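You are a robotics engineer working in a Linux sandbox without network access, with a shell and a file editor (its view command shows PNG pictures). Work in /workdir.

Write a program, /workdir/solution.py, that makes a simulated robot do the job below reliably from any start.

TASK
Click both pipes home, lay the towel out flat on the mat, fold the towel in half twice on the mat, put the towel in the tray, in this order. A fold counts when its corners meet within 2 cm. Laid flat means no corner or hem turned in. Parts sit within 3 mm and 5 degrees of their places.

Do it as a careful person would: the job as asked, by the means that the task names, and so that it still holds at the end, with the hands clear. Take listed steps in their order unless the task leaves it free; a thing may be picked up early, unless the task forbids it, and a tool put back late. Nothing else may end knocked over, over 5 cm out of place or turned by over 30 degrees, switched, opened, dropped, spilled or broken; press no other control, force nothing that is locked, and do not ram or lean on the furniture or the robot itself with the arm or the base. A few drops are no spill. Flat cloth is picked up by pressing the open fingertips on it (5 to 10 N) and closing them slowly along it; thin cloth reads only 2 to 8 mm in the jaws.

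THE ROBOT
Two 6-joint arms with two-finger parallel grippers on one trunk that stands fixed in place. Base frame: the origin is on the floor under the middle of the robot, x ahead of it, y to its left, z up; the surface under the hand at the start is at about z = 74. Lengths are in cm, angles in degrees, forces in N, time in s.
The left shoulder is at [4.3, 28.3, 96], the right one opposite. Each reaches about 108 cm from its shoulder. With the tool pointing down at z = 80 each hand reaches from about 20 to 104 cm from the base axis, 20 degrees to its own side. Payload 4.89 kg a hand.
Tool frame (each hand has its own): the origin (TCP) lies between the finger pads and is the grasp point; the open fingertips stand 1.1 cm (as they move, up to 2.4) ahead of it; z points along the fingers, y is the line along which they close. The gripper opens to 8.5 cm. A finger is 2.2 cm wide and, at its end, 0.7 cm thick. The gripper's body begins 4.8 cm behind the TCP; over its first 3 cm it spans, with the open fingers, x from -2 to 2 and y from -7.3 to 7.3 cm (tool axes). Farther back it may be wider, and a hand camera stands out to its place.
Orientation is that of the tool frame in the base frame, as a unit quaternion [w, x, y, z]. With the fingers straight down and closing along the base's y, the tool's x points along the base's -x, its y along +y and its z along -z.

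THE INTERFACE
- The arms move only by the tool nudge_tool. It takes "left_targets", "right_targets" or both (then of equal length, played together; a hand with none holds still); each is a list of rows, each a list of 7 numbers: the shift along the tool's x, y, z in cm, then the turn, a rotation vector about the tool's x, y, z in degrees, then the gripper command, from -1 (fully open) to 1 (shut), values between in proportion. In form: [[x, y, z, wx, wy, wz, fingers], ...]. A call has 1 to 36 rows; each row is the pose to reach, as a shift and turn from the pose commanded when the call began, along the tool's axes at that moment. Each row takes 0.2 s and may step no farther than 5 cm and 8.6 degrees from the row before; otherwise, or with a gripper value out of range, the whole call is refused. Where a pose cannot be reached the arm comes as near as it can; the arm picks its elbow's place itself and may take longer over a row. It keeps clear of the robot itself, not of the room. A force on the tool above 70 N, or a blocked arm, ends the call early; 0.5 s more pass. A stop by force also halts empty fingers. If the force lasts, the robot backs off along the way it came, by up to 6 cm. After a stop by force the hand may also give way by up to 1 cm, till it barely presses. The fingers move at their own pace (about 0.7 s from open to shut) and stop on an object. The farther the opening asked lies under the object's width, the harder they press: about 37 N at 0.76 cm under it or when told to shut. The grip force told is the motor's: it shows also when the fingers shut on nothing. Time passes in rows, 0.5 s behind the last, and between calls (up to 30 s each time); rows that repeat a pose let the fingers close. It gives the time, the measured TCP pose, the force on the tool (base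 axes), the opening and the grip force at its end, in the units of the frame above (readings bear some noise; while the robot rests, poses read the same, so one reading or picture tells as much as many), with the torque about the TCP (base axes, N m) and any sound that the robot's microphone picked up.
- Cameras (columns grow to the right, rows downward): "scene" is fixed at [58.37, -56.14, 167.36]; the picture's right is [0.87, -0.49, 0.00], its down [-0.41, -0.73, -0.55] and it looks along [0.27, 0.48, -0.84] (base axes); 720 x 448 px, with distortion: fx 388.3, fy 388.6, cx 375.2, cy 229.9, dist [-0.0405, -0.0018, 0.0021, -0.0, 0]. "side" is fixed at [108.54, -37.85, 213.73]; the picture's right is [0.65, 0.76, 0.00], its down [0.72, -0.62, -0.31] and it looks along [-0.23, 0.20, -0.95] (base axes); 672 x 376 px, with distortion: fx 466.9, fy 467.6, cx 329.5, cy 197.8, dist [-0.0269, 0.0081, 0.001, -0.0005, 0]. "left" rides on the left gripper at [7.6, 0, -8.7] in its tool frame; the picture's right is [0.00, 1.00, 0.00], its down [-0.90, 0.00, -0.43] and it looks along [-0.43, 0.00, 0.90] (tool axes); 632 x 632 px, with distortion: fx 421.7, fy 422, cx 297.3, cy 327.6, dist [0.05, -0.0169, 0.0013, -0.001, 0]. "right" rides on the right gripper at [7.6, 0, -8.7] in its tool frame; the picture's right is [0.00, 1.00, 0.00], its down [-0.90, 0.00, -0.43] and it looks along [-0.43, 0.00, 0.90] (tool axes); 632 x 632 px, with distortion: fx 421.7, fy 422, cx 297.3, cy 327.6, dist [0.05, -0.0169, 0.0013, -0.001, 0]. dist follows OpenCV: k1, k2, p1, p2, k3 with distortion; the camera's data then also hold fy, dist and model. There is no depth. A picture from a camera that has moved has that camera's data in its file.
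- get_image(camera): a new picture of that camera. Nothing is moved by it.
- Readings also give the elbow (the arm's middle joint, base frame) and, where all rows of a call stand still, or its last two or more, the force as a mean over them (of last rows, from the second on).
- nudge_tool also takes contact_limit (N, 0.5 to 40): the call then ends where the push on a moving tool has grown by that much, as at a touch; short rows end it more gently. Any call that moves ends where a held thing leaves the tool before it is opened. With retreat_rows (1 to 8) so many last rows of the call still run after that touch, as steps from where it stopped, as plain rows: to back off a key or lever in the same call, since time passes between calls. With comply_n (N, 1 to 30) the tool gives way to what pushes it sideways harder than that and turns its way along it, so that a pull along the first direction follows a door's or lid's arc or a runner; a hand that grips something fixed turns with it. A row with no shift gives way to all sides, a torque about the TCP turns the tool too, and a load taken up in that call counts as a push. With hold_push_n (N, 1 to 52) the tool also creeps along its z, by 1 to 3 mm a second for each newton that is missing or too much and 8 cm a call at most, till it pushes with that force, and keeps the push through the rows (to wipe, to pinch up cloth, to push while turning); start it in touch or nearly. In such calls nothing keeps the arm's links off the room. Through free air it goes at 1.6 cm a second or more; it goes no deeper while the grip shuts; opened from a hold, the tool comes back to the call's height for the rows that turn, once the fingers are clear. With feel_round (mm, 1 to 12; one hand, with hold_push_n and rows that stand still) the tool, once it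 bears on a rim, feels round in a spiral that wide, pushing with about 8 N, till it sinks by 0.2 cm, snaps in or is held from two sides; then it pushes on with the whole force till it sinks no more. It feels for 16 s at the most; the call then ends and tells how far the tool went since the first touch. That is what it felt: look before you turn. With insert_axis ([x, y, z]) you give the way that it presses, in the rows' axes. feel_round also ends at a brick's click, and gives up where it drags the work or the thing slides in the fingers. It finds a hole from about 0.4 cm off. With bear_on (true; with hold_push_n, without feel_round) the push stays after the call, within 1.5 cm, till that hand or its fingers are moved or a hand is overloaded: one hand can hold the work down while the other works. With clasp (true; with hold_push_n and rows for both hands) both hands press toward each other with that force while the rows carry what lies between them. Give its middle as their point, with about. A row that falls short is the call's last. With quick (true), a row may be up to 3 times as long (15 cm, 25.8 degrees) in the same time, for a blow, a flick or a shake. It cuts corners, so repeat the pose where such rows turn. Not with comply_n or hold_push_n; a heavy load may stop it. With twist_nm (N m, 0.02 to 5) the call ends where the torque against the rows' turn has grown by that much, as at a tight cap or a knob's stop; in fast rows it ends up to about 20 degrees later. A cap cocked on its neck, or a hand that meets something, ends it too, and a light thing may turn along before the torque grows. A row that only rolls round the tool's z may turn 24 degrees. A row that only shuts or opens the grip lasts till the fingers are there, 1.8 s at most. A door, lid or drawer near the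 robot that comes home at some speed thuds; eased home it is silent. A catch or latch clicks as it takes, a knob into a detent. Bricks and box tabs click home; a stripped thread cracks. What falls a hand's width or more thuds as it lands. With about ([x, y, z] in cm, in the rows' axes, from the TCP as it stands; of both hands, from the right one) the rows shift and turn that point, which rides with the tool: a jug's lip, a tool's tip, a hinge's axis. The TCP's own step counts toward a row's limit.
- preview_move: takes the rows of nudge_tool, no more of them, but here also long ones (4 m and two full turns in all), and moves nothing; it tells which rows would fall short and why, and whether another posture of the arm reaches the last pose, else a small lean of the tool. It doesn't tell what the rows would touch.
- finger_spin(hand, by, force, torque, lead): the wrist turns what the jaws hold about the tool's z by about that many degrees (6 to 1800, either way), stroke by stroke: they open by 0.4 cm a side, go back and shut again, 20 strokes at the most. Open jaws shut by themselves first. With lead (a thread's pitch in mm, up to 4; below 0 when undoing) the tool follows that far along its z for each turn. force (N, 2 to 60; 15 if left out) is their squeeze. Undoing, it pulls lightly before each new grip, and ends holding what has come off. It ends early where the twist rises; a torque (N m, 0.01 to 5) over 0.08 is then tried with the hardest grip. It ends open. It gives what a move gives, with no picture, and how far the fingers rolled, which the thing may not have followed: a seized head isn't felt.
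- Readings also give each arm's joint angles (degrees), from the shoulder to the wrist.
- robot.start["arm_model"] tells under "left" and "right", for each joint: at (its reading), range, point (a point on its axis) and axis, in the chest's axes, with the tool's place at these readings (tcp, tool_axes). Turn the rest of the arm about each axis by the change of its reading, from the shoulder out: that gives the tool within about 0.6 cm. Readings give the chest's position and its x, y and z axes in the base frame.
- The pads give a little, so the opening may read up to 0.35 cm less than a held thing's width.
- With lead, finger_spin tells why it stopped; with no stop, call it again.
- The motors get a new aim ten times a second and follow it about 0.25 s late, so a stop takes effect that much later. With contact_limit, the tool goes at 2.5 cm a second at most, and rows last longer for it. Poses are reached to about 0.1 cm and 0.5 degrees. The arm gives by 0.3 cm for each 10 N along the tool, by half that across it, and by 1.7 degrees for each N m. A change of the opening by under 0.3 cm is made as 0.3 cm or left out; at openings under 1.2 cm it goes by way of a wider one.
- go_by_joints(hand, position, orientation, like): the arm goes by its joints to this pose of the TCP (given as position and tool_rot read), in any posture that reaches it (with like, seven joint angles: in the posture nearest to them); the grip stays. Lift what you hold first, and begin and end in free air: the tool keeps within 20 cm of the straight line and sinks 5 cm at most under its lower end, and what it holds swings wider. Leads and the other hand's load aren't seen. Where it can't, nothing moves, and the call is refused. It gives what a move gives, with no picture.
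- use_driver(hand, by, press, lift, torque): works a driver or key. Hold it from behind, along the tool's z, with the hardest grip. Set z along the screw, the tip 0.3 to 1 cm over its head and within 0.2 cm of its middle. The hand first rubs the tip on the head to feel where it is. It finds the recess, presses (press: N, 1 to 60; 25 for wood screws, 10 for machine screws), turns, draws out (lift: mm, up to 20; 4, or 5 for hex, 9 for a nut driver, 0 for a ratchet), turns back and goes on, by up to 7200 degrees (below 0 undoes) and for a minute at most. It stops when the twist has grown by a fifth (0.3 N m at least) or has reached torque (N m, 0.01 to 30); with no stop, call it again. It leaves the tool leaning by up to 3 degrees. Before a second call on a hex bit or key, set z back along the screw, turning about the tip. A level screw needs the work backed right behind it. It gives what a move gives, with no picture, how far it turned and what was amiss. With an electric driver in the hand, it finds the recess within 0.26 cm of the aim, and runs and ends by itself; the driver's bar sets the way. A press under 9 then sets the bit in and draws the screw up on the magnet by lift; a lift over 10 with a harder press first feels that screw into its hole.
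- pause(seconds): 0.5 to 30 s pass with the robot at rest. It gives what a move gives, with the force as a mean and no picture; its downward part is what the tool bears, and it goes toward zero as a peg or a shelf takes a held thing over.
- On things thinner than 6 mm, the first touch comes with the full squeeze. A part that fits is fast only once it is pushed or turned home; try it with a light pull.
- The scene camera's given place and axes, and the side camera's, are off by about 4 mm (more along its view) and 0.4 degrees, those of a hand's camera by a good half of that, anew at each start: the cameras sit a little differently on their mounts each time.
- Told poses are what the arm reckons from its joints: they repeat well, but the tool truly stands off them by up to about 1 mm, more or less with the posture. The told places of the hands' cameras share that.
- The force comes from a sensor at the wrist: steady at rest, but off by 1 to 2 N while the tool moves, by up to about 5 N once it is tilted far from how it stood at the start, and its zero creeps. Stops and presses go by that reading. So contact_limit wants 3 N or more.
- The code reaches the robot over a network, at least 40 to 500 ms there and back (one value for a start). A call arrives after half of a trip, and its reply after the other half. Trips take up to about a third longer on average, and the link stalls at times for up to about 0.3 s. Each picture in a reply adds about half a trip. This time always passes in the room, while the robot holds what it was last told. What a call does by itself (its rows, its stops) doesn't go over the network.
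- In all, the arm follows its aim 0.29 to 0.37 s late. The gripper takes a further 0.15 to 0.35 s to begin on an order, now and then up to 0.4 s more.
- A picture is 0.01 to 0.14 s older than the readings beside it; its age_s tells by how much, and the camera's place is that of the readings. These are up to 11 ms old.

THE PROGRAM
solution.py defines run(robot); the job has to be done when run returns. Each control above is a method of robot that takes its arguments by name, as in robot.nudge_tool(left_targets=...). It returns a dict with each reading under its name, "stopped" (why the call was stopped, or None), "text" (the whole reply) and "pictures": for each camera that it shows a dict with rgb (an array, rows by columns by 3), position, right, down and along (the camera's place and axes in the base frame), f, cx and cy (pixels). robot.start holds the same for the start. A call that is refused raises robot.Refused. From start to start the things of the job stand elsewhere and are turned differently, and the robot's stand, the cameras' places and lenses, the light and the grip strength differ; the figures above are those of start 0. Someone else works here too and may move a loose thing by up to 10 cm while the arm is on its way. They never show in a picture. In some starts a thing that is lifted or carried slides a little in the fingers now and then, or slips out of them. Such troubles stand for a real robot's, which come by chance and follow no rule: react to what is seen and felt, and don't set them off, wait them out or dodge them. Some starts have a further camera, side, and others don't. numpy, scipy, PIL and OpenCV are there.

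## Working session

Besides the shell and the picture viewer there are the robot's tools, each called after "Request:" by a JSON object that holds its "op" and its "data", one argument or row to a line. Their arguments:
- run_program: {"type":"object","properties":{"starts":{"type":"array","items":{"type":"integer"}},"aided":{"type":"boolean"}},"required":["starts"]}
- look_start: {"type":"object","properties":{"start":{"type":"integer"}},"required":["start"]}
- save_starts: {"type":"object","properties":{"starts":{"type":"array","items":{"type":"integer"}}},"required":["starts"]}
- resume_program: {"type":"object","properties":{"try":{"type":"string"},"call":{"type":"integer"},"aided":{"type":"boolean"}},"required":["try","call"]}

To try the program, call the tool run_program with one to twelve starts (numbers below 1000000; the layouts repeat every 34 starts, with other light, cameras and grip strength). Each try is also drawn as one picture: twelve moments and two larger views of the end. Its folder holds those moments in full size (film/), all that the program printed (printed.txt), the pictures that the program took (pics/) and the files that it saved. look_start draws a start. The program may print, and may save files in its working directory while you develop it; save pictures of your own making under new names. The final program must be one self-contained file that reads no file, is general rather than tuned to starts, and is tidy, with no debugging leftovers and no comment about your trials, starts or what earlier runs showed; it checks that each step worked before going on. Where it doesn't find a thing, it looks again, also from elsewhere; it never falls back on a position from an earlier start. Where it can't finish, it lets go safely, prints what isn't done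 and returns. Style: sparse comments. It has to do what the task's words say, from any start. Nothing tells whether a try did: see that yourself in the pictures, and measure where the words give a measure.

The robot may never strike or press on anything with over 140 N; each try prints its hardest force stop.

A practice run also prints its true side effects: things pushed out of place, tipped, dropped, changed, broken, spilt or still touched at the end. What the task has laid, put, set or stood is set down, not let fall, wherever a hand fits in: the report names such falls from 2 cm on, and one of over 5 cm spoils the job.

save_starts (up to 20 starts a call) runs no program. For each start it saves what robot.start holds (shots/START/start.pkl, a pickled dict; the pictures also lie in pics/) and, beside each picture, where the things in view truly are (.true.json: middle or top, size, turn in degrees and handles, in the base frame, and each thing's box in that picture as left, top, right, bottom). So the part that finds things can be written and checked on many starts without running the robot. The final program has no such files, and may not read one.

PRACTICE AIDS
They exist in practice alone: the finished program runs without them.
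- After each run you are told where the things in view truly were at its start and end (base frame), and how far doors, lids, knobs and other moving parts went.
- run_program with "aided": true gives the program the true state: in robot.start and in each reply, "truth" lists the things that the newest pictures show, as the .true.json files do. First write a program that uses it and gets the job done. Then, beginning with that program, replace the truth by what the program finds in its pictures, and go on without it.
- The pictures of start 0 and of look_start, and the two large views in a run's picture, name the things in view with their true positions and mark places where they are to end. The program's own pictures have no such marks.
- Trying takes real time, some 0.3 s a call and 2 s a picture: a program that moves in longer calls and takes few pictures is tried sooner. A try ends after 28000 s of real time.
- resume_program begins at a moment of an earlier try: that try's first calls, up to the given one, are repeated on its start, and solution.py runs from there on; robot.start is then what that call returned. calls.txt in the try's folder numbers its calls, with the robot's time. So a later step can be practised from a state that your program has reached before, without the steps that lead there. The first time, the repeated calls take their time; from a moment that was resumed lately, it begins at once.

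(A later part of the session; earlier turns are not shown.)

```bash
cd /workdir; cat src/b_vision.py src/c_pipes.py
```

```text
# ---------------------------------------------------------------- pictures

# Colours as log(R/G), log(B/G), less the same for the mat.
TINTS = {'mat': (0, 0), 'white': (.38, .16), 'blue': (.2, .42), 'table': (.62, -.08), 'orange': (1.1, -.75)}


def tint_of(rgb):
    smooth = cv2.GaussianBlur(rgb.astype(np.float32), (0, 0), .9) + 1
    return np.log(smooth[..., ::2] / smooth[..., 1:2]), smooth[..., 1]


def mat_colour(rgb):
    """The tint and brightness of the greenest large area, or None."""
    tint, light = tint_of(rgb[:rgb.shape[0] * 6 // 10])
    pale = tint[..., 0] + .5 * tint[..., 1]
    lit = light > 35
    if lit.mean() < .3:
        return None
    green = lit & (np.abs(pale - np.percentile(pale[lit], 6)) < .1)
    if green.mean() < .08 or np.median(pale[green]) > -.2:
        return None
    return np.median(tint[green], 0), float(np.median(light[green]))


def outlines(mask, least):
    found = cv2.findContours(mask.astype(np.uint8), cv2.RETR_EXTERNAL, cv2.CHAIN_APPROX_NONE)[0]
    return [c[:, 0].astype(float) for c in found if cv2.contourArea(c) >= least]


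def opened(mask, size):
    kernel = cv2.getStructuringElement(cv2.MORPH_ELLIPSE, (size, size))
    return cv2.morphologyEx(mask.astype(np.uint8), cv2.MORPH_OPEN, kernel) > 0


def cylinder(start, end, radius):
    axis = unit(end - start)
    first = unit(np.cross(axis, (.6, .8, .1)))
    ring = radius * np.array([np.cos(a) * first + np.sin(a) * np.cross(axis, first) for a in np.arange(0, 6.28, .2)])
    return np.vstack([start + ring, end + ring])


def basin_of(sockets):
    """The middle and heading of the tray's basin, from the places of its two sockets."""
    for first, second in combinations(sockets, 2):
        if abs(length(first - second) - SOCKET_SPACING) < 1:
            ahead = left_of(unit(first - second))
            ahead *= np.sign(ahead[0])
            return (first + second) / 2 - SOCKETS_TO_BASIN * ahead, angle_of(ahead)


class View:
    """A hand camera's picture with its colours sorted, and the way between pixels and places."""

    def __init__(self, picture, hand_pose, colour, mount):
        self.hand = hand_pose
        self.lens = np.array([[picture['f'], 0, picture['cx']], [0, picture.get('fy', picture['f']), picture['cy']], [0, 0, 1.]])
        self.bend = np.array(picture.get('dist', [0] * 5), float)
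        self.told = np.array(picture['position'], float), np.array([picture[k] for k in ('right', 'down', 'along')], float).T
        self.position, self.axes = self.mounted(mount)
        tint, light = tint_of(picture['rgb'])
        self.tint, self.light = tint - colour[0], light / colour[1]
        self.burnt = picture['rgb'].min(-1) > 240
        clipped = np.where(picture['rgb'][..., 0] > 248, 0, -np.inf)
        closest = np.argmin([np.maximum(self.tint[..., 0] - red, clipped) ** 2 + (self.tint[..., 1] - blue) ** 2
                             for red, blue in TINTS.values()], 0)
        self.shows = {name: (closest == i) & (self.light > .12) for i, name in enumerate(TINTS)}
        self.hidden = self.fingers()

    def mounted(self, mount):
        position, axes = self.told
        return position + axes @ mount[:3], axes @ Rotation.from_rotvec(mount[3:], degrees=True).as_matrix()

    def fingers(self):
        inner = self.hand.gap / 2 - .15
        reach = 1.2 + 1.3 * np.sqrt(max(1 - (self.hand.gap / WIDE) ** 2, 0))
        mask = np.zeros(self.light.shape, np.uint8)
        for side in (1, -1):
            shape = [(x, side * y, z) for x in (-1.2, 1.2) for y, z in ((inner, reach), (inner + 1.1, reach), (inner, -4))]
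            shape += [(x, side * (inner + 3.6), -3) for x in (-2, 2)]
            mask |= self.silhouette(self.hand.tcp + self.hand.turn.apply(shape))
        mask[-8:] = 1
        return mask > 0

    def pixels(self, points):
        local = (np.reshape(points, (-1, 3)) - self.position) @ self.axes
        local[:, 2] = np.maximum(local[:, 2], .5 * np.hypot(local[:, 0], local[:, 1]))
        return cv2.projectPoints(local, np.zeros(3), np.zeros(3), self.lens, self.bend)[0].reshape(-1, 2)

    def rays(self, pixels):
        flat = cv2.undistortPoints(np.array(pixels, float).reshape(-1, 1, 2), self.lens, self.bend).reshape(-1, 2)
        return np.column_stack([flat, np.ones(len(flat))])

    def places(self, pixels, z, mount=None):
        position, axes = (self.position, self.axes) if mount is None else self.mounted(mount)
        rays = self.rays(pixels) @ axes.T
        return position[:2] + rays[:, :2] * ((z - position[2]) / np.minimum(rays[:, 2:], -.05))

    def silhouette(self, points):
        hull = cv2.convexHull(np.round(self.pixels(points) * 16).astype(np.int32))
        return cv2.fillConvexPoly(np.zeros(self.light.shape, np.uint8), hull, 1, shift=4) > 0

    def sample(self, image, points):
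        """The image's values at these places; nan where they are out of sight."""
        column, row = np.round(self.pixels(points)).astype(int).T
        inside = (column >= 0) & (column < image.shape[1]) & (row >= 0) & (row < image.shape[0])
        column, row = column * inside, row * inside
        return np.where(inside & ~self.hidden[row, column], image[row, column], np.nan)

    def cut_off(self, outline):
        """Which points of an outline lie at the picture's border or at the fingers."""
        blind = np.pad(self.hidden[1:-1, 1:-1], 1, constant_values=True).astype(np.uint8)
        column, row = outline.astype(int).T
        return cv2.dilate(blind, np.ones((7, 7), np.uint8))[row, column] > 0

    def from_above(self, image, middle, half, z, cell):
        """The image as it lies on a level square; rows run along x and columns along y."""
        steps = np.arange(-half, half + cell / 2, cell)
        x, y = np.meshgrid(middle[0] + steps, middle[1] + steps, indexing='ij')
        where = self.pixels(np.stack([x, y, np.full_like(x, z)], -1)).reshape(*x.shape, 2).astype(np.float32)
        return cv2.remap(image.astype(np.float32), where, None, cv2.INTER_LINEAR)

    def black(self):
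        small = cv2.resize(self.light, None, fx=.25, fy=.25, interpolation=cv2.INTER_AREA)
        ground = cv2.morphologyEx(small, cv2.MORPH_CLOSE, cv2.getStructuringElement(cv2.MORPH_ELLIPSE, (41, 41)))
        return (self.light < .4 * cv2.resize(ground, self.light.shape[::-1])) & ~self.shows['orange']

    def sockets(self):
        """The middles of the empty sockets: black upright rings on the white tray."""
        found = []
        for outline in outlines(opened(self.black() & ~self.hidden, 3), 120):
            if self.cut_off(outline).mean() > .1:
                continue
            rim = self.places(outline, SOCKET_TOP)
            away = unit(rim.mean(0) - self.position[:2])
            middle = rim.mean(0) + away * (np.max((rim - rim.mean(0)) @ away) - SOCKET_RADIUS)
            for _ in range(3):
                far = rim[(rim - middle) @ away > -.2]
                if len(far) >= 12:
                    middle = least_squares(lambda c: np.linalg.norm(far - c[:2], axis=1) - c[2], [*middle, SOCKET_RADIUS],
                                           loss='soft_l1', f_scale=.05).x[:2]
            model = self.silhouette(cylinder(at_height(middle, TRAY_FLOOR), at_height(middle, SOCKET_TOP), SOCKET_RADIUS))
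            blob = cv2.fillConvexPoly(np.zeros(model.shape, np.uint8), cv2.convexHull(outline.astype(np.int32)), 1) > 0
            if ((model & blob).sum() > .75 * (model | blob).sum() and self.shows['orange'][model].mean() < .05
                    and self.share(self.shows['white'], middle, 2.3, TRAY_FLOOR + .4) > .4):
                found.append(middle)
        return found

    def rim(self, near, z):
        """The best match near a place for a pipe's two concentric edges, and how much of them shows."""
        cell, half, search = .04, 3.2, 45
        shades = np.dstack([np.log(self.light), self.tint])
        patch = cv2.GaussianBlur(self.from_above(shades, near, half, z, cell), (0, 0), 1.2)
        slope_x, slope_y = np.gradient(patch, axis=(0, 1))
        score, centre = 0, len(patch) // 2
        directions = [heading(a) for a in range(0, 360, 8)]
        for x, y in directions:
            edge = np.linalg.norm(slope_x * x + slope_y * y, axis=-1) - np.linalg.norm(slope_x * y - slope_y * x, axis=-1)
            edge = np.tanh(np.maximum(edge, 0) / .05)
            for radius in (PIPE_BORE, PIPE_RADIUS):
                i, j = centre + round(radius * x / cell), centre + round(radius * y / cell)
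                score = score + edge[i - search:i + search + 1, j - search:j + search + 1]
        score = cv2.GaussianBlur(score, (0, 0), 1) / (2 * len(directions))
        best = np.array(np.unravel_index(score.argmax(), score.shape))
        return near + (best - search) * cell, float(score.max())

    def orange_blobs(self):
        """Outlines at several strengths of colour, since shadows on the table look orange too."""
        orange = self.shows['orange'] & ~self.hidden
        return [outline for least in (0, 1.05, 1.25) for outline in outlines(opened(orange & (self.tint[..., 0] > least), 5), 80)]

    def pipes(self):
        """The middles of the upright pipes."""
        found, tried = [], []
        for outline in self.orange_blobs():
            seed = self.places(outline.mean(0), PIPE_TOP - .3)[0]
            if nearest(tried + found, seed, .7) is not None:
                continue
            tried.append(seed)
            middle, match = self.rim(seed, PIPE_TOP)
            body = self.silhouette(cylinder(at_height(middle, PIPE_TOP - 2), at_height(middle, PIPE_TOP), PIPE_RADIUS))
            if (match > .72 and body.any() and self.shows['orange'][body].mean() > .15 and self.hidden[body].mean() < .2
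                    and nearest(found, middle, 1.5) is None):
                found.append(middle)
        return found

    def in_socket(self, pipe):
        return self.share(self.shows['white'], pipe, 2.3, TRAY_FLOOR + .4) > .4

    def basin(self):
        return basin_of([pipe for pipe in self.pipes() if self.in_socket(pipe)])

    def cross(self, near, z):
        """The middle and heading of the blue cross on a quarter of the towel, and how much of it shows."""
        cell, half, arm = .1, 14., 62
        blueness = self.from_above(np.where(self.hidden, np.nan, self.tint[..., 1]), near, half, z, cell)
        blueness = np.nan_to_num(blueness, nan=np.nanmedian(blueness))
        lines = np.float32(cv2.morphologyEx(blueness, cv2.MORPH_TOPHAT, np.ones((13, 13), np.uint8)) > .07)
        rough = cv2.dilate(lines, np.ones((5, 5), np.uint8))
        best = (0, near, 0, 0)
        for angle in range(-44, 46, 2):
            model = np.zeros((2 * arm + 1, 2 * arm + 1), np.float32)
            for way in (heading(angle), heading(angle + 90)):
                cv2.line(model, *[tuple(np.round(arm + end * way[::-1]).astype(int).tolist()) for end in (-arm, arm)], 1)
            shown, exact = (cv2.matchTemplate(image, model / model.sum(), cv2.TM_CCORR) for image in (rough, lines))
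            score = shown + .3 * cv2.GaussianBlur(exact, (0, 0), 2)
            spot = np.unravel_index(score.argmax(), score.shape)
            if score[spot] > best[0]:
                best = (score[spot], near - half + (np.array(spot) + arm) * cell, angle, float(shown[spot]))
        return best[1:]

    def share(self, mask, middle, radius, z):
        """How much of a level circle shows in the mask."""
        ring = [at_height(middle + radius * heading(a), z) for a in range(0, 360, 10)]
        return float(np.mean(np.nan_to_num(self.sample(mask, ring))))


class Eyes:
    def __init__(self, robot, arms):
        self.robot, self.arms = robot, arms
        self.colour = {}
        self.mount = {hand: np.zeros(6) for hand in HANDS}

    def look(self, hand):
        """A view from this hand; None as long as its camera hasn't seen the mat, which sets the colours."""
        picture = self.robot.get_image(camera=hand)['pictures'][hand]
        self.colour[hand] = self.colour.get(hand) or mat_colour(picture['rgb'])
        return self.colour[hand] and View(picture, self.arms.actual(hand), self.colour[hand], self.mount[hand])

    def dazzled(self, hand):
        return bool(self.colour.get(hand)) and self.colour[hand][1] > 180

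    def calibrate(self, hand, views):
        """Finds how the camera sits on its mount, from the pipes and sockets in several views."""
        tracks = []
        for view in views:
            for z, found in ((SOCKET_TOP, view.sockets()), (PIPE_TOP, view.pipes())):
                for middle in found:
                    track = next((t for t in tracks if t['z'] == z and length(t['at'] - middle) < 1.2), None)
                    if track is None:
                        tracks.append(track := {'z': z, 'at': middle, 'seen': []})
                    track['seen'].append((view, view.pixels(at_height(middle, z))))
        tracks = [t for t in tracks if len(t['seen']) > 1]

        def misfit(mount):
            places = [np.array([view.places(pixel, t['z'], mount)[0] for view, pixel in t['seen']]) for t in tracks]
            return np.concatenate([mount / .25] + [(p - p.mean(0)).ravel() / .04 for p in places])

        self.mount[hand] = least_squares(misfit, np.zeros(6), loss='soft_l1', f_scale=2).x


# ---------------------------------------------------------------- pipes

class Worker:
    def __init__(self, arms, eyes):
        self.arms, self.eyes = arms, eyes

    def view_from(self, hand, pose):
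        self.arms.go(hand, in_reach(hand, pose))
        return self.eyes.look(hand)


class PipeFitter(Worker):
    HAND = 'right'
    LOOKOUTS = [(74, -22, 104), (76, -42, 104), (76, 0, 106), (86, -30, 108), (64, -30, 106)]
    GRIP_HEIGHT = PIPE_TOP - 1.9
    GAP = 4.4

    def survey(self):
        """Empty sockets, loose pipes and pipes that stand in a socket."""
        self.arms.lift_clear(86)
        sockets, loose, placed = [], [], []
        for place in self.LOOKOUTS:
            view = self.view_from(self.HAND, Pose.down(place))
            if not view:
                continue
            sockets += [s for s in view.sockets() if nearest(sockets, s, 3) is None]
            for pipe in view.pipes():
                if nearest(loose + placed, pipe, 2) is None:
                    (placed if view.in_socket(pipe) else loose).append(pipe)
            if len(sockets) + len(placed) >= 2 and len(loose) + len(placed) >= 2:
                break
        print('survey', np.round(sockets, 2).tolist(), np.round(loose, 2).tolist(), np.round(placed, 2).tolist())
        return sockets, loose, placed

    def calibrate(self, middle):
        spots = [(-45, 10), (0, 15), (45, 10)]
        views = [self.view_from(self.HAND, Pose.down(at_height(middle, PIPE_TOP + rise), yaw)) for yaw, rise in spots]
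        self.eyes.calibrate(self.HAND, views)
        print('mount', np.round(self.eyes.mount[self.HAND], 2))

    def grip_pose(self, pipe):
        options = [Pose.down(at_height(pipe, self.GRIP_HEIGHT), 0, pitch, self.GAP) for pitch in range(0, 36, 3)]
        pose = next((p for p in options if spare_reach(self.HAND, p.raised(6)) > 1.5), options[-1])
        return pose.but(shift=at_height(.9 * pose.along[:2], 1.1 * length(pose.along[:2])))

    def take(self, pipe):
        """Takes an upright pipe; gives the way from the fingertips to its top, or None."""
        arms, hand = self.arms, self.HAND
        way = [self.grip_pose(pipe).raised(10)]
        for _ in range(4):
            arms.go(hand, *way, self.grip_pose(pipe).raised(5))
            seen = nearest(self.eyes.look(hand).pipes(), pipe, 3)
            print(' pipe', np.round(pipe, 2), None if seen is None else np.round(seen, 2))
            if seen is None:
                return None
            moved, pipe, way = length(seen - pipe), seen, []
            if moved < .8:
                break
        grip = self.grip_pose(pipe)
        arms.settle(hand, grip.raised(3), grip, step=1.5)
        offset = at_height(pipe, PIPE_TOP) - arms.actual(hand).tip
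        arms.go(hand, grip.but(gap=0), rest=2)
        arms.show('gripped')
        arms.go(hand, grip.but(gap=0).raised(2), grip.but(gap=0).raised(5.5), step=1.2)
        arms.show('lifted')
        if abs(arms.width(hand) - 2 * PIPE_RADIUS) > .4:
            arms.go(hand, arms.pose[hand].but(gap=self.GAP), rest=2)
            return None
        return offset * (1, 0, 1)

    def insert(self, socket, offset):
        """Carries the held pipe to the socket and presses it home; tells whether it clicked."""
        arms, hand = self.arms, self.HAND
        held = arms.pose[hand]
        over = lambda place, rise: held.but(tip=at_height(place, PIPE_TOP + rise) - offset)
        for _ in range(4):
            arms.go(hand, over(socket + (3, 0), 5.5), step=2.5)
            seen = nearest(self.eyes.look(hand).sockets(), socket, 4)
            print(' socket', np.round(socket, 2), None if seen is None else np.round(seen, 2))
            if seen is None:
                return False
            moved, socket = length(seen - socket), seen
            if moved < .8:
                break
        arms.settle(hand, over(socket, 5), over(socket, 2.1), step=2)
        self.eyes.look(hand)
        arms.show('over')
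        clicks = arms.clicks
        arms.go(hand, over(socket, -.6), step=.4, rest=0, contact_limit=5)
        arms.show('touch')
        if arms.actual(hand).tip[2] > over(socket, .6).tip[2]:
            arms.push([hand], 10, feel_round=5)
            arms.show('felt')
        for newtons in (15, 25, 35):
            if arms.clicks > clicks:
                break
            arms.push([hand], newtons, rows=5)
            arms.show('pushed')
        arms.go(hand, arms.pose[hand].but(gap=self.GAP), rest=2)
        arms.go(hand, arms.pose[hand].raised(7), step=2)
        return arms.clicks > clicks

    def press_home(self, pipe):
        """Presses on a pipe that stands in its socket; tells whether it sits at its full depth."""
        arms, hand = self.arms, self.HAND
        top = Pose.down(at_height(pipe, PIPE_TOP), gap=0)
        arms.go(hand, top.raised(8).but(gap=self.GAP))
        pipe = nearest(self.eyes.look(hand).pipes(), pipe, 2)
        if pipe is None:
            return False
        top = top.but(tip=at_height(pipe, PIPE_TOP))
        arms.go(hand, top.raised(8), top.raised(3), rest=2)
        arms.go(hand, top.raised(-1), step=.4, rest=0, contact_limit=5)
        clicks = arms.clicks
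        arms.push([hand], 35, rows=6)
        arms.show('pressed home')
        home = arms.clicks > clicks or arms.actual(hand).tip[2] < PIPE_TOP - .05
        arms.go(hand, arms.pose[hand].raised(7), step=2)
        return home

    def run(self):
        """Clicks both pipes home; gives the place of the tray's basin."""
        sockets, loose, placed = self.survey()
        if sockets:
            self.calibrate(np.mean(sockets + loose, 0))
        home = set()
        for _ in range(8):
            basin = basin_of(sockets + placed)
            if basin is None:
                raise GiveUp('the sockets of the tray are not in sight')
            side = lambda place: bool((place - basin[0]) @ heading(basin[1] + 90) > 0)
            home &= {side(pipe) for pipe in placed}
            unsure = [pipe for pipe in placed if side(pipe) not in home]
            if len(home) == 2:
                return basin
            if unsure:
                place = unsure[0]
                clicked = self.press_home(place)
            elif sockets and loose:
                place = max(sockets, key=lambda socket: socket[1])
                offset = self.take(max(loose, key=lambda pipe: pipe[1]))
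                clicked = offset is not None and self.insert(place, offset)
            else:
                raise GiveUp('no upright pipe is in sight')
            if clicked:
                home.add(side(place))
            sockets, loose, placed = self.survey()
        raise GiveUp('a pipe does not click home')
```

```bash
cd /workdir; cat src/d_shape.py src/f_main.py
```

```text
# ---------------------------------------------------------------- the towel's outline

SPACING = .1
BRINK_MARGIN = .6


def fit_line(points):
    dx, dy, x, y = cv2.fitLine(np.float32(points), cv2.DIST_HUBER, .1, .01, .01).ravel().astype(float)
    return np.array([x, y]), np.array([dx, dy])


def crossing(first, second):
    (p, u), (q, v) = first, second
    return p + u * np.linalg.lstsq(np.column_stack([u, -v]), q - p, rcond=None)[0][0]


class Corner:
    """A point of the outline. edge[hand] leads to the corner that the other hand would take."""

    def __init__(self, index, at, edge):
        self.index, self.at, self.edge = index, at, edge
        self.run, self.blue, self.doubt = {}, {}, 0.

    def inward(self, hand):
        return SIDE[hand] * left_of(self.edge[hand])


class Shape:
    """The towel's outline on a level plane, counter-clockwise."""

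    def __init__(self, view, outline, z):
        self.view, self.z = view, z
        inside = cv2.drawContours(np.zeros(view.light.shape, np.uint8), [outline.astype(np.int32)], 0, 1, -1) > 0
        blueness = view.tint[..., 1]
        self.blue = inside & (blueness > np.median(blueness[inside]) + .04)
        ridges = cv2.morphologyEx(blueness, cv2.MORPH_TOPHAT, np.ones((21, 21), np.uint8))
        self.striped = float(opened(self.blue & (ridges > .06), 3)[inside].mean())
        self.burnt = float(view.burnt[inside].mean())
        self.white = float(view.shows['white'][inside].mean())
        cut = view.cut_off(outline)
        points = view.places(gaussian_filter1d(outline, 1.2, axis=0, mode='wrap'), z)
        if cv2.contourArea(np.float32(points), oriented=True) < 0:
            points, cut = points[::-1], cut[::-1]
        along = np.concatenate([[0], np.cumsum(np.linalg.norm(np.diff(points, axis=0), axis=1))])
        steps = np.arange(0, along[-1], SPACING)
        self.points = np.column_stack([np.interp(steps, along, column) for column in points.T])
        self.cut = np.interp(steps, along, cut) > 0
        self.area = cv2.contourArea(np.float32(self.points))
        self.middle = (self.points.min(0) + self.points.max(0)) / 2
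        self.whole = self.cut.mean() < .02

    def stretch(self, index, start, end):
        steps = np.arange(round(start / SPACING), round(end / SPACING), 1 if end > start else -1)
        return self.points[(index + steps) % len(self.points)]

    def corners(self):
        back, ahead = (np.roll(self.points, k, 0) - self.points for k in (18, -18))
        inner = np.degrees(np.arctan2(ahead[:, 0] * back[:, 1] - ahead[:, 1] * back[:, 0], np.sum(ahead * back, 1))) % 360
        sharpest = (inner == minimum_filter1d(inner, 31, mode='wrap')) & (inner < 125)
        found = []
        for index in np.flatnonzero(sharpest & ~maximum_filter1d(self.cut, 31, mode='wrap')):
            lines = {hand: fit_line(self.stretch(index, .4 * SIDE[hand], 2.6 * SIDE[hand])) for hand in HANDS}
            at = crossing(*lines.values())
            edge = {hand: way * np.sign((point - at) @ way) for hand, (point, way) in lines.items()}
            cosine = edge['left'] @ edge['right']
            if not -.42 < cosine < .87 or length(at - self.points[index]) > .55 + 2 * max(cosine - .3, 0):
                continue
            found.append(self.describe(Corner(index, at, edge)))
        return found

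    def blue_share(self, corner, hand, alongs, inwards):
        places = [at_height(corner.at + a * corner.edge[hand] + i * corner.edge[OTHER[hand]], self.z)
                  for a in alongs for i in inwards]
        return float(np.mean(np.nan_to_num(self.view.sample(self.blue, places))))

    def describe(self, corner):
        for hand, way in corner.edge.items():
            onward = self.stretch(corner.index, 0, TOWEL * SIDE[hand])
            bend = np.abs((onward[15:] - onward[:-15]) @ left_of(way)) > .6
            corner.run[hand] = SPACING * (15 + (np.argmax(bend) if bend.any() else len(bend)))
            corner.blue[hand] = self.blue_share(corner, hand, np.arange(1, 2.6, .2), (.15, .3)) > .25
        patch = np.arange(1, 2.5, .15)
        corner.doubt = 25 * abs(corner.edge['left'] @ corner.edge['right']) + 30 * self.blue_share(corner, 'left', patch, patch)
        return corner

    def neighbours(self):
        """Pairs of corners that seem to share a hem, each with a rank for how likely that is."""
        corners, ranked = self.corners(), []
        for left in corners:
            for right in corners:
                hem = (right.index - left.index) % len(self.points) * SPACING
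                if length(left.at - right.at) < 17.5 or hem > 1.25 * TOWEL:
                    continue
                ways = np.diff(self.stretch(left.index, 1, hem - 1)[::10], axis=0)
                winding = sum(max(abs(wrap(angle_of(b) - angle_of(a))) - 8, 0) for a, b in zip(ways, ways[1:]))
                shown = sum(min(run, 6) for c in (left, right) for run in c.run.values())
                rank = (min(hem, 2 * TOWEL - hem) + shown - winding / 15 - left.doubt - right.doubt
                        - 12 * (left.blue['left'] != right.blue['right']))
                print('   pair', left.at.round(1), right.at.round(1), 'hem', round(hem), 'wind', round(winding), 'doubt', round(left.doubt), round(right.doubt), 'rank', round(rank))
                ranked.append((rank, {'left': left, 'right': right}))
        return ranked

    def tips(self):
        """The two points that lie farthest apart, the left one first, each with the way inward."""
        points = self.points[::5]
        apart = np.linalg.norm(points[:, None] - points, axis=-1)
        ends = sorted(np.unravel_index(apart.argmax(), apart.shape), key=lambda i: -points[i, 1])
        return [(points[i], unit(self.stretch(5 * i, -5, 5).mean(0) - points[i])) for i in ends]

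    def quad(self):
        """The corners of the four-sided figure that fits best, counter-clockwise from the near left."""
        corners = cv2.boxPoints(cv2.minAreaRect(np.float32(self.points))).astype(float)
        corners = corners[np.argsort([wrap(angle_of(c - corners.mean(0)) - 270) for c in corners])]
        for _ in range(3):
            lines = []
            for start, end in zip(corners, np.roll(corners, -1, 0)):
                way, offsets = unit(end - start), self.points - start
                near = (np.abs(offsets @ left_of(way)) < 2.5) & (np.abs(offsets @ way / length(end - start) - .5) < .42)
                lines.append(fit_line(self.points[near]) if near.sum() > 20 else (start, way))
            corners = np.array([crossing(lines[i - 1], lines[i]) for i in range(4)])
        return corners

    def strays(self, quad):
        """How far the outline falls short of the figure, and how far it stands out of it."""
        figure = np.float32(quad)
        outside = max(-cv2.pointPolygonTest(figure, tuple(map(float, p)), True) for p in self.points[::3])
        border = np.vstack([np.linspace(a, b, 30) for a, b in zip(quad, np.roll(quad, -1, 0))])
        short = max(-cv2.pointPolygonTest(np.float32(self.points), tuple(map(float, p)), True) for p in border)
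        return short, outside


def sides_of(quad):
    return np.linalg.norm(np.roll(quad, -1, 0) - quad, axis=1)


def find_towel(view, z, basin, brink):
    """The white thing with blue lines that lies within reach, outside the tray."""
    middle, angle = basin
    tray = [at_height(middle + along * heading(angle) + across * heading(angle + 90), level)
            for along in np.linspace(-11.7, 17.5, 8) for across in (-11.6, 11.6) for level in (TABLE, TRAY_RIM)]
    cloth = (view.shows['white'] | view.shows['blue']) & ~view.hidden & ~view.silhouette(tray)
    if brink:
        rows, columns = np.nonzero(cloth)
        cloth[rows, columns] = (view.places(np.column_stack([columns, rows]), TABLE) - brink[0]) @ brink[1] > BRINK_MARGIN
    cloth = opened(cloth, 5)
    found = []
    for outline in outlines(cv2.erode(cloth.astype(np.uint8), np.ones((3, 3), np.uint8)), 1500):
        shape = Shape(view, outline, z)
        print('   blob', np.round(shape.middle, 1), round(shape.area), round(shape.striped, 3), round(shape.white, 2), shape.whole)
        if ((shape.striped > .015 or shape.burnt > .3) and shape.white > .7
                and 20 < shape.area < 1.3 * TOWEL ** 2 and 55 < shape.middle[0] < 100):
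            found.append(shape)
    return max(found, key=lambda shape: shape.area ** .5 * max(shape.striped, .015), default=None)


def find_mat(view):
    outline = max(outlines(opened(view.shows['mat'] & ~view.hidden, 7), 5000), key=len, default=None)
    if outline is not None:
        middle, size, _ = cv2.minAreaRect(np.float32(view.places(outline, MAT)))
        if min(size) > TOWEL + 4 and view.cut_off(outline).mean() < .15:
            return np.array(middle)


def find_brink(view, mat):
    """A point on the table's front edge, where the brown ends, and the way from there onto the table."""
    xs, points = mat[0] - MAT_SIZE / 2 - np.arange(.5, 10, .05), []
    for y in mat[1] + np.arange(-19, 20, 1):
        red = view.sample(view.tint[..., 0], [(x, y, TABLE) for x in xs])
        drop = np.nan_to_num(red[:-10] - red[10:])
        if drop.max() > .15:
            points.append((xs[5:-5][drop > .8 * drop.max()].mean(), y))
    points = np.array([p for p in points if abs(p[0] - np.median([x for x, _ in points])) < 1])
    if len(points) > 12:
        point, way = fit_line(points)
        return point, left_of(way) * -np.sign(way[1])


# ---------------------------------------------------------------- the job

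def run(robot):
    arms = Arms(robot)
    eyes = Eyes(robot, arms)
    fitter, folder = PipeFitter(arms, eyes), Folder(arms, eyes)
    basin = None
    try:
        arms.lift_clear(100)
        arms.go('left', PARK['left'], rest=0)
        basin = fitter.run()
        folder.run(basin)
    except (GiveUp, robot.Refused) as reason:
        steps = {'click both pipes home': basin is not None, 'lay the towel out flat': folder.stage >= FLAT,
                 'fold it twice': folder.stage >= SQUARE, 'put it in the tray': False}
        say(f'Stopped: {reason}. Not done: {", ".join(step for step, done in steps.items() if not done)}.')
        if basin is not None:
            folder.put_down()
    arms.lift_clear(95)
```

```bash
cd /workdir; cat src/e_towel.py | head -420
```

```text
# ---------------------------------------------------------------- towel

HEAP, FLAT, STRIP, SQUARE, STOWED = range(5)


def pair(middle, z, angle, span, pitch=(0, 0), lean=0., gap=0.):
    """Two hands on a line square to `angle`, closing along `angle`, their fingers pointing `lean` degrees that way."""
    poses = {}
    for hand, inward in zip(HANDS, pitch):
        tip = at_height(middle + SIDE[hand] * heading(angle + 90) * span / 2, z)
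        poses[hand] = Pose.down(tip, angle - 90 * SIDE[hand], inward, gap).but(lean=lean * heading(angle))
    return poses


def reachable(poses):
    return {hand: in_reach(hand, pose) for hand, pose in poses.items()}


class Folder(Worker):
    CORNER_GAP, FROM_HEM, FROM_SIDE = 2.7, 1.7, 2.0
    COURSE = ((19, 32, 35), (13, 26, 30), (-5, 8.7, 25), (-10, 2.2, 25), (-11.5, 1.1, 25))
    INSET, RADIUS = 2.2, 11.95
    EMPTY_HANDED = ((0, 0), (0, 12), (0, -12), (10, 0), (-10, 0))
    PAST_TOWEL = ((9, -14), (9, -22), (9, -6), (2, -14), (14, -14))

    def __init__(self, arms, eyes):
        super().__init__(arms, eyes)
        self.mat = self.brink = self.shape = self.basin = None
        self.stage, self.overhangs, self.released = HEAP, np.array([2.35, 1.9, 2.7]), np.zeros(2)

    # ---- looking

    def look_over(self, place, height=108, z=MAT + .2):
        arms = self.arms
        hand = 'left' if self.mat is None or place[1] > 12 else 'right'
        if self.eyes.dazzled(hand) and abs(place[1]) < 15:
            hand = OTHER[hand]
        arms.lift_clear(84)
        arms.move({hand: in_reach(hand, Pose.down(at_height(place - (4.5, 0), height))), OTHER[hand]: PARK[OTHER[hand]]}, rest=2)
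        view = self.eyes.look(hand)
        if view and self.mat is None:
            self.mat = find_mat(view)
        return view and find_towel(view, z, self.basin, self.brink)

    def sight_brink(self):
        """Finds the table's front edge."""
        for offset in (0, -10, 10):
            if self.brink is None:
                pose = Pose.down(at_height(self.mat + (11 - MAT_SIZE / 2, offset), 100))
                self.arms.move({'left': PARK['left'], 'right': pose}, rest=2)
                self.brink = find_brink(self.eyes.look('right'), self.mat)
        print('# brink', self.brink)
        if self.brink is None:
            raise GiveUp('the edge of the table is not in sight')

    def survey(self):
        """Finds the mat and the towel's outline; tells whether both are in sight."""
        first = np.array([79., 0.]) if self.mat is None else self.mat
        for offset in ((0, 0), (0, 30), (0, -25), (-12, 15), (10, 15), (0, 50)):
            shape = self.look_over(first + offset)
            for _ in range(2):
                if shape and not (shape.whole and length(shape.middle - shape.view.hand.tip[:2]) < 14):
                    shape = self.look_over(shape.middle + (2, 0), 104, MAT)
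            if shape and self.mat is not None:
                self.shape = shape
                return True
        return False

    def measure(self, long, short, slack):
        """The towel's corners if it lies as a rectangle of this size, else None."""
        quad = self.shape.quad()
        sides, strays = sides_of(quad), self.shape.strays(quad)
        print('measure', np.round(quad, 1).tolist(), 'sides', np.round(sides, 1), 'diag', round(length(quad[0] - quad[2]), 1),
              round(length(quad[1] - quad[3]), 1), 'strays', np.round(strays, 1), 'area', round(self.shape.area))
        wanted = np.array([long, short] * 2 if sides[0] > sides[1] else [short, long] * 2)
        return quad if np.abs(sides - wanted).max() < slack and max(strays) < slack else None

    def ready(self, long, short, slack):
        """The same, if it also lies on the mat with its long side ahead."""
        quad = self.measure(long, short, slack)
        if quad is None or np.abs(quad - self.mat).max() > MAT_SIZE / 2 - .5:
            return None
        ahead = quad[2] - quad[1]
        return quad if abs(length(ahead) - long) < slack and abs(angle_of(ahead)) < 30 else None

    # ---- handling cloth

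    def holds(self, hands=HANDS):
        return all(self.arms.width(hand) > .08 for hand in hands)

    def press(self, poses, newtons, **options):
        arms = self.arms
        arms.move(each(poses, shift=(0, 0, 5)), each(poses, shift=(0, 0, 1.8)), rest=0)
        for _ in range(2):
            arms.move(each(poses, shift=(0, 0, -1)), step=.5, rest=0, contact_limit=4)
            if all(arms.pose[hand].tip[2] < pose.tip[2] + 1 for hand, pose in poses.items()):
                break
        arms.push(poses, newtons, **options)

    def pinch(self, poses, newtons, way=np.zeros(2), tilt=0., lift=1.6 * UP):
        """Presses the open fingertips on the cloth and shuts them. With `way`, the finger on that side stays put
        and pins the cloth, while the hand tilts so that the other one sweeps every layer up from the mat."""
        arms = self.arms
        self.press(poses, newtons)
        gap = max(pose.gap for pose in poses.values())
        steps = [(g, gap - max(g, .6)) for g in [*np.arange(gap - .35, 1.25, -.35), 0, 0, 0, 0]]
        rows = {hand: [arms.pose[hand].but(gap=g, shift=at_height(shut / 2 * way, 0), lean=tilt * shut / (gap - .6) * way)
                       for g, shut in steps] for hand in poses}
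        arms.play(rows, hold_push_n=newtons, insert_axis=arms.downward(poses))
        lifted = arms.move({hand: arms.pose[hand].but(shift=lift, gap=0) for hand in poses}, step=.9)
        for hand in poses:
            arms.adopt(hand)
        arms.show('pinched')
        return lifted and self.holds(poses)

    def let_go(self, gap, hands=HANDS):
        """Opens the jaws and draws the fingers out along their length."""
        arms = self.arms
        arms.move({hand: arms.pose[hand].but(gap=gap) for hand in hands}, rest=1)
        arms.move(reachable({hand: arms.pose[hand].but(shift=-4.5 * arms.pose[hand].along) for hand in hands}), step=2.5, rest=0)

    def carry(self, *way, **options):
        arms, way, hand = self.arms, [reachable(poses) for poses in way], min(way[0])
        if not arms.move(*way, **options) and self.holds(way[0]):
            reached = np.argmin([length(poses[hand].tip - arms.pose[hand].tip) for poses in way])
            arms.move(*way[reached:], **options)
        arms.show('carried')
        return self.holds(way[0])

    def drag_down(self, start, travel, angle, span, pitch, leg, floor, lean):
        """Lowers the hanging cloth so that its hem touches first and is drawn out flat behind the hands."""
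        course = ((0, leg + .3, 25), (.43, leg - 1.3, 25), (.67, .62 * leg, 28), (.86, 3.6, .85 * lean), (1, 1.4, lean))
        return self.carry(*[pair(start - share * travel * heading(angle), floor + rise, angle, span, pitch, slant)
                            for share, rise, slant in course], step=2.2)

    def draw_across(self, hand):
        """Lifts the towel by one hand till it hangs free and draws it out across the mat."""
        arms, way = self.arms, np.array([0., SIDE[hand]])
        arms.lift_clear(84)
        arms.move({hand: in_reach(hand, arms.pose[hand].but(tip=at_height(arms.pose[hand].tip[:2], 104))),
                   OTHER[hand]: PARK[OTHER[hand]]}, step=3, rest=0)
        start = self.mat + (-1, 5) - 17 * way
        course = ((6, 41, 0), (0, 41, 0), (0, 37, 5), (14, 24, 15), (28, 10, 25), (36, 3.5, 25), (38, 1.8, 15))
        self.carry(*[{hand: Pose.down(at_height(start + ahead * way, MAT + rise), gap=0).but(lean=-lean * way)}
                     for ahead, rise, lean in course], step=3)
        self.released = arms.pose[hand].tip[:2]
        self.let_go(5, [hand])

    def put_down(self):
        """Lays down whatever the hands still hold of the towel."""
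        arms = self.arms
        shut = [hand for hand in HANDS if arms.pose[hand].gap == 0]
        holding = [hand for hand in shut if self.holds([hand])]
        if empty := [hand for hand in shut if hand not in holding]:
            self.let_go(3, empty)
        if len(holding) == 1 and arms.pose[holding[0]].tip[2] > MAT + 6:
            self.draw_across(holding[0])
        elif holding:
            low = {hand: arms.pose[hand].but(tip=at_height(arms.pose[hand].tip[:2], MAT + 1.5)) for hand in holding}
            arms.move(reachable(low), step=2, contact_limit=8)
            self.let_go(3, holding)

    # ---- laying out

    def corner_pose(self, hand, corner):
        hem, side = corner.edge[hand], corner.edge[OTHER[hand]]
        tip = at_height(corner.at + self.FROM_HEM * side + self.FROM_SIDE * hem, TABLE + .2)
        yaw = angle_of(corner.inward(hand))
        options = [Pose.down(tip, yaw, pitch, self.CORNER_GAP) for pitch in range(22, 42, 3)]
        usable = [p for p in options if spare_reach(hand, p.raised(6)) > 1.5 and abs(yaw) < 115]
        return usable[0] if usable else None

    def sight_corner(self, hand, corner):
        """Hovers over the corner and finds it again from close by."""
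        for _ in range(3):
            pose = self.corner_pose(hand, corner)
            if pose is None:
                return None
            side = corner.inward(hand)
            hover = in_reach(hand, pose.but(shift=at_height(4 * side, 9), gap=WIDE, lean=-12 * side))
            self.arms.go(hand, hover)
            shape = find_towel(self.eyes.look(hand), TABLE + .3, self.basin, self.brink)
            alike = [c for c in (shape.corners() if shape else []) if c.edge[hand] @ corner.edge[hand] > .6]
            seen = min(alike, key=lambda c: length(c.at - corner.at), default=None)
            print(' corner', hand, corner.at.round(1), seen and (seen.at.round(1), round(angle_of(seen.edge[OTHER[hand]])), seen.run))
            if seen is None or length(seen.at - corner.at) > 5:
                return None
            moved, corner = length(seen.at - corner.at), seen
            if moved < 1.5:
                break
        return corner

    def take_corner(self, hand, corner):
        for _ in range(2):
            corner = corner and self.sight_corner(hand, corner)
            pose = corner and self.corner_pose(hand, corner)
            if not pose:
                return False
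            if self.pinch({hand: pose}, 7):
                return True
        return False

    def open_pleat(self, hand, corner):
        """Holds the corner down while the other hand draws the hem tight."""
        arms, other = self.arms, OTHER[hand]
        hem, side = corner.edge[hand], corner.edge[other]
        spot = corner.at + 1.3 * side + hem
        held = arms.pose[other]
        out = lambda distance: in_reach(other, held.but(tip=at_height(spot + distance * hem, TABLE + 4)))
        self.press({hand: in_reach(hand, Pose.down(at_height(spot, TABLE + .1), angle_of(side), 0, 0))}, 7, bear_on=True)
        arms.go(other, held.raised(2.5), out(TOWEL - 9.5), step=2, rest=0)
        arms.go(other, out(TOWEL - 2), step=.5, rest=0, contact_limit=3)
        arms.show('taut')
        arms.go(other, arms.pose[other].but(shift=at_height(-2 * hem, -1.5)), rest=0)
        arms.go(hand, arms.pose[hand].raised(3), step=1.5, rest=0)

    def hang(self, x, z, pitch, span):
        return {hand: Pose.down((self.mat[0] + x, self.mat[1] + SIDE[hand] * span / 2, z), 0, pitch, 0) for hand in HANDS}

    def shake(self):
        here = dict(self.arms.pose)
        self.arms.play({hand: [pose.but(shift=(x, 0, 0)) for x in (-7, 7, -7, 7, -7, 0, 0)] for hand, pose in here.items()}, quick=True)
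        self.arms.move(here, rows=12)

    def spread(self, corners, shaken):
        """Takes the towel by two neighbouring corners and draws it out on the mat."""
        arms = self.arms
        first, second = sorted(HANDS, key=lambda hand: -min(corners[hand].run[hand], 7) - .3 * corners[hand].at[0])
        arms.move({second: PARK[second], first: arms.pose[first].but(tip=at_height(
            corners[first].at + (-6, 12 * SIDE[first]), 94))}, rest=0)
        if not self.take_corner(first, corners[first]):
            return False
        corner = corners[second]
        if corner.run[second] < 5.5:
            corner = self.sight_corner(second, corner)
            if corner:
                self.open_pleat(second, corner)
        if not self.take_corner(second, corner):
            return False
        top = MAT + TOWEL + 5.5
        span = TOWEL - 2 * self.FROM_SIDE - self.CORNER_GAP - 2
        if self.held_span() < span:
            slack = (span - self.held_span()) / 2 * unit(arms.pose['left'].tip - arms.pose['right'].tip)
            if not arms.move({h: arms.pose[h].but(shift=SIDE[h] * slack + 2 * UP) for h in HANDS}, step=.5, contact_limit=8):
                return False
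        if not self.carry(each(arms.pose, shift=(0, -2, 13)), self.hang(1, top, 30, span), step=3):
            return False
        arms.move(reachable(self.hang(1, top, 30, span + 7)), step=.25, rest=0, contact_limit=3)
        span = self.held_span() - .8
        print('span', round(span, 1))
        if shaken and self.carry(self.hang(1, top, 30, span)):
            self.shake()
        if not (self.carry(self.hang(19, top - .5, 35, span), self.hang(19, MAT + self.COURSE[0][1], 35, span), step=3, rest=3)
                and self.carry(*[self.hang(x, MAT + rise, pitch, span) for x, rise, pitch in self.COURSE[1:]], step=2.5, rest=0)):
            return False
        arms.move(self.hang(-12, MAT + .2, 25, span - .6), step=.5, rest=0, contact_limit=3)
        arms.push(HANDS, 5)
        rows = {hand: [arms.pose[hand].but(gap=gap, shift=(0, SIDE[hand] * gap * .55, 0))
                       for gap in (1.3, 1.3, 1.65, 2, 2.35, 2.7, 3.05, 3.4)] for hand in HANDS}
        arms.play(rows, hold_push_n=5, insert_axis=arms.downward(HANDS))
        arms.move(each(arms.pose, shift=(0, 0, 2)), step=.7, rest=0)
        return True

    def stretch(self, quad, index):
        """Presses two opposite corners and draws them apart till the diagonal has its length."""
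        ends = dict(zip(HANDS, sorted(quad[[index, index + 2]], key=lambda c: -c[1])))
        way = unit(ends['left'] - ends['right'])
        pull = float(np.clip((TOWEL * 2 ** .5 + .9 - length(ends['left'] - ends['right'])) / 2, .5, 1.6))
        poses = reachable({hand: Pose.down(at_height(end - SIDE[hand] * 1.7 * way, MAT + .1), wrap(angle_of(way) + 90, 180), 0, 0)
                           for hand, end in ends.items()})
        self.arms.move(reachable(each(poses, shift=(0, 0, 12))), rest=0)
        self.press(poses, 4)
        apart = {hand: pose.but(shift=at_height(SIDE[hand] * pull * way, 0)) for hand, pose in self.arms.pose.items()}
        self.arms.move(apart, step=.25, hold_push_n=4, insert_axis=self.arms.downward(HANDS))
        self.arms.show('stretched')
        self.arms.move(each(self.arms.pose, shift=(0, 0, 2)), step=.7, rest=0)

    def smooth(self):
        """Squares up a towel that lies open; gives its corners once it is flat."""
        for tries_left in (2, 1, 0):
            quad = self.measure(TOWEL, TOWEL, 2.5)
            if quad is None:
                return None
            diagonals = [length(quad[i] - quad[i + 2]) for i in (0, 1)]
            if not tries_left or (abs(diagonals[0] - diagonals[1]) < .7 and self.shape.strays(quad)[0] < .9):
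                break
            self.stretch(quad, int(np.argmin(diagonals)))
            if not self.survey():
                return None
        return self.ready(TOWEL, TOWEL, 1.4)

    def take_tip(self, hand, tip, way, z=TABLE + .3):
        for twist in (45, -45):
            pose = in_reach(hand, Pose.down(at_height(tip + 3.4 * way, z), wrap(angle_of(way) + twist, 180), 0, 3))
            self.arms.go(hand, in_reach(hand, pose.raised(10)), rest=0)
            if self.pinch({hand: pose}, 7):
                return True
        return False

    def pull_out(self, tip, way, z=TABLE + .3):
        hand = 'left' if tip[1] > self.mat[1] else 'right'
        self.arms.move({hand: in_reach(hand, Pose.down(at_height(tip, 92))), OTHER[hand]: PARK[OTHER[hand]]}, rest=0)
        if self.take_tip(hand, tip, way, z):
            self.draw_across(hand)

    def lay_triangle(self, tips):
        """Takes two opposite corners and lays the towel down so that the other two point at the robot."""
        arms = self.arms
        arms.move(PARK, rest=0)
        if not all(self.take_tip(hand, *tip) for hand, tip in zip(HANDS, tips)):
            return
        span = self.held_span()
        over = lambda x, rise, lean: pair(self.mat + (x, 0), MAT + rise, 0, span, (15, 15), lean)
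        if not self.carry(each(arms.pose, shift=(0, 0, 10)), over(0, 26, 0), step=3):
            return
        span = 40
        arms.move(over(0, 26, 0), step=.25, rest=0, contact_limit=3)
        span = self.held_span() - 1
        print('span', round(span, 1))
        self.carry(over(0, 26, 0))
        self.shake()
        self.carry(over(-16, 26, 0), over(-16, 22, 0), step=3, rest=3)
        self.carry(over(-10, 15, -10), over(2, 5, -15), over(6, 1.5, -15), step=2.2)
        self.let_go(4)

    def lay_out(self, attempt):
        """Spreads the towel if two neighbouring corners show, and else works them out of the heap."""
        ranked = [(rank - abs(angle_of(p['left'].at - p['right'].at) - 90) / 15, p) for rank, p in self.shape.neighbours()
                  if all(self.corner_pose(hand, p[hand]) for hand in HANDS)]
        rank, corners = max(ranked, key=lambda item: item[0], default=(0, None))
        tips = self.shape.tips()
        across = tips[0][0] - tips[1][0]
        print('# lay out', attempt, 'rank', round(rank), 'area', round(self.shape.area), 'across', across.round())
        if rank > 18:
            self.spread(corners, attempt > 0)
        elif across[1] > 33 and self.shape.area < .55 * TOWEL ** 2:
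            self.lay_triangle(tips)
        else:
            self.pull_out(*max(tips, key=lambda tip: length(tip[0] - self.released)))

    # ---- folding

    def lies_as(self, quad):
        """Whether the outline near the right hand is still where it was."""
        view, near = self.eyes.look('right'), self.arms.pose['right'].tip[:2]
        border = [(a + share * (b - a), left_of(unit(b - a))) for a, b in zip(quad, np.roll(quad, -1, 0))
                  for share in np.linspace(.1, .9, 17)]
        wrong = [view.sample(view.shows[colour], [at_height(point + depth * inward, MAT) for point, inward in border
                                                 if length(point - near) < 12] or [at_height(near, MAT)])
                 for colour, depth in (('mat', 1), ('white', -1.2))]
        print('lies_as', [(int(np.nansum(w)), int(np.isfinite(w).sum())) for w in wrong])
        return np.nansum(wrong) <= .1 * np.isfinite(wrong).sum()

    def approach(self, quad, poses):
        wide = {hand: pose.but(shift=at_height(4 * unit(pose.tip[:2] - poses[OTHER[hand]].tip[:2]), 13)) for hand, pose in poses.items()}
        self.arms.move(reachable(wide), reachable(each(poses, shift=(0, 0, 6))))
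        return self.lies_as(quad)

    def held_span(self):
        return length(self.arms.pose['left'].tip - self.arms.pose['right'].tip)

    def fold_once(self, quad):
        """Pinches the middle line, lifts it till both halves hang and lays them down as a strip that points ahead."""
        left, right = (quad[0] + quad[3]) / 2, (quad[1] + quad[2]) / 2
        middle, angle, gap = (left + right) / 2, angle_of(left - right) - 90.5, 4
        poses = pair(middle, MAT + .1, angle, length(left - right) - 4, gap=gap)
        if not (self.approach(quad, poses) and self.pinch(poses, 7)):
            return
        span, leg = self.held_span(), (TOWEL - gap) / 2
        start = self.mat + (-1.7, -16.5)
        turning = [pair(middle + share * (start - middle), MAT + leg + 3, angle - share * (90 + angle), span, lean=28 * share)
                   for share in np.linspace(0, 1, 5)]
        if self.carry(*turning, step=2.2, rest=2) and self.drag_down(start, 20, -90, span, (0, 0), leg, MAT, 42):
            self.let_go(1.5)

    def slide(self, spot, way, goal):
        """Presses on the strip and slides it, turning `way` square to the table's edge."""
        arms = self.arms
        self.press({'right': Pose.down(at_height(spot, MAT + .2), angle_of(way), 0, 6)}, 4)
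        slid = Pose.down(at_height(goal, arms.pose['right'].tip[2]), angle_of(self.brink[1]), 0, 6)
        arms.go('right', slid, step=.7, hold_push_n=4, insert_axis=arms.downward(['right']))
        arms.go('right', arms.pose['right'].raised(2), step=1, rest=0)

    def slide_to_brink(self, quad):
        """Slides the strip till its near end stands out over the table's front edge."""
        self.sight_brink()
        (brink, inward), way = self.brink, left_of(unit(quad[1] - quad[0]))
        spot = quad[:2].mean(0) + 9 * way
        self.arms.go('right', Pose.down(at_height(spot, MAT + 10), angle_of(way), 0, 6))
        if self.lies_as(quad):
            self.slide(spot, way, spot + (9 - self.overhangs[0] - (spot - brink) @ inward) * inward)

    def overhanging(self):
        """The corners of the strip if it lies ready at the table's edge, else None."""
        quad, (brink, inward) = self.measure(TOWEL - self.overhangs[0] - BRINK_MARGIN, TOWEL / 2, 1.3), self.brink
        return None if quad is None or np.abs((quad[:2] - brink) @ inward).max() > BRINK_MARGIN + .6 else quad

    def take_end(self, middle, span):
        """Lifts the drooping end with the lower fingers, shuts on both layers and turns the hands upright."""
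        arms, inward = self.arms, self.brink[1]

        def lower_finger(ahead, rise, gap, lean=68):
            ahead, rise = np.array([ahead, rise]) + gap / 2 * heading(lean)
            return pair(middle + ahead * inward, TABLE + rise, angle_of(inward), span, (22, 18), lean, gap)

        apart = pair(middle, 92, angle_of(inward), 36, (20, 20), 0, 5)
        arms.move(apart, lower_finger(-7, 6, 5, 45), lower_finger(-5, -2.9, 5), rest=0)
        arms.move(lower_finger(-.55, -2.9, 5), step=1, rest=0, contact_limit=5)
        arms.show('at brink')
        course = ((-.65, -1.4, 4), (-1.2, .1, 3), (-1, .9, 2.4), (-.3, .9, 2), (-.3, .9, 0))
        arms.move(*[lower_finger(*place) for place in course], rows=3, rest=3)
        arms.show('pinched')
        self.eyes.look('left')
        if self.holds():
            return self.carry(lower_finger(2.3, 4, 0, 50), lower_finger(7, 8, 0, 20), step=1.8, rest=0)
        arms.move(lower_finger(-.3, .9, 3), lower_finger(-5, .9, 3), lower_finger(-6, 12, 4, 30), apart)
        arms.move({'left': PARK['left'], 'right': Pose.down(at_height(middle + 7 * inward, MAT + 10), angle_of(inward), 0, 6)})
        self.slide(middle + 7 * inward, inward, middle + (7 + self.overhangs[0] - self.overhangs[1]) * inward)
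```

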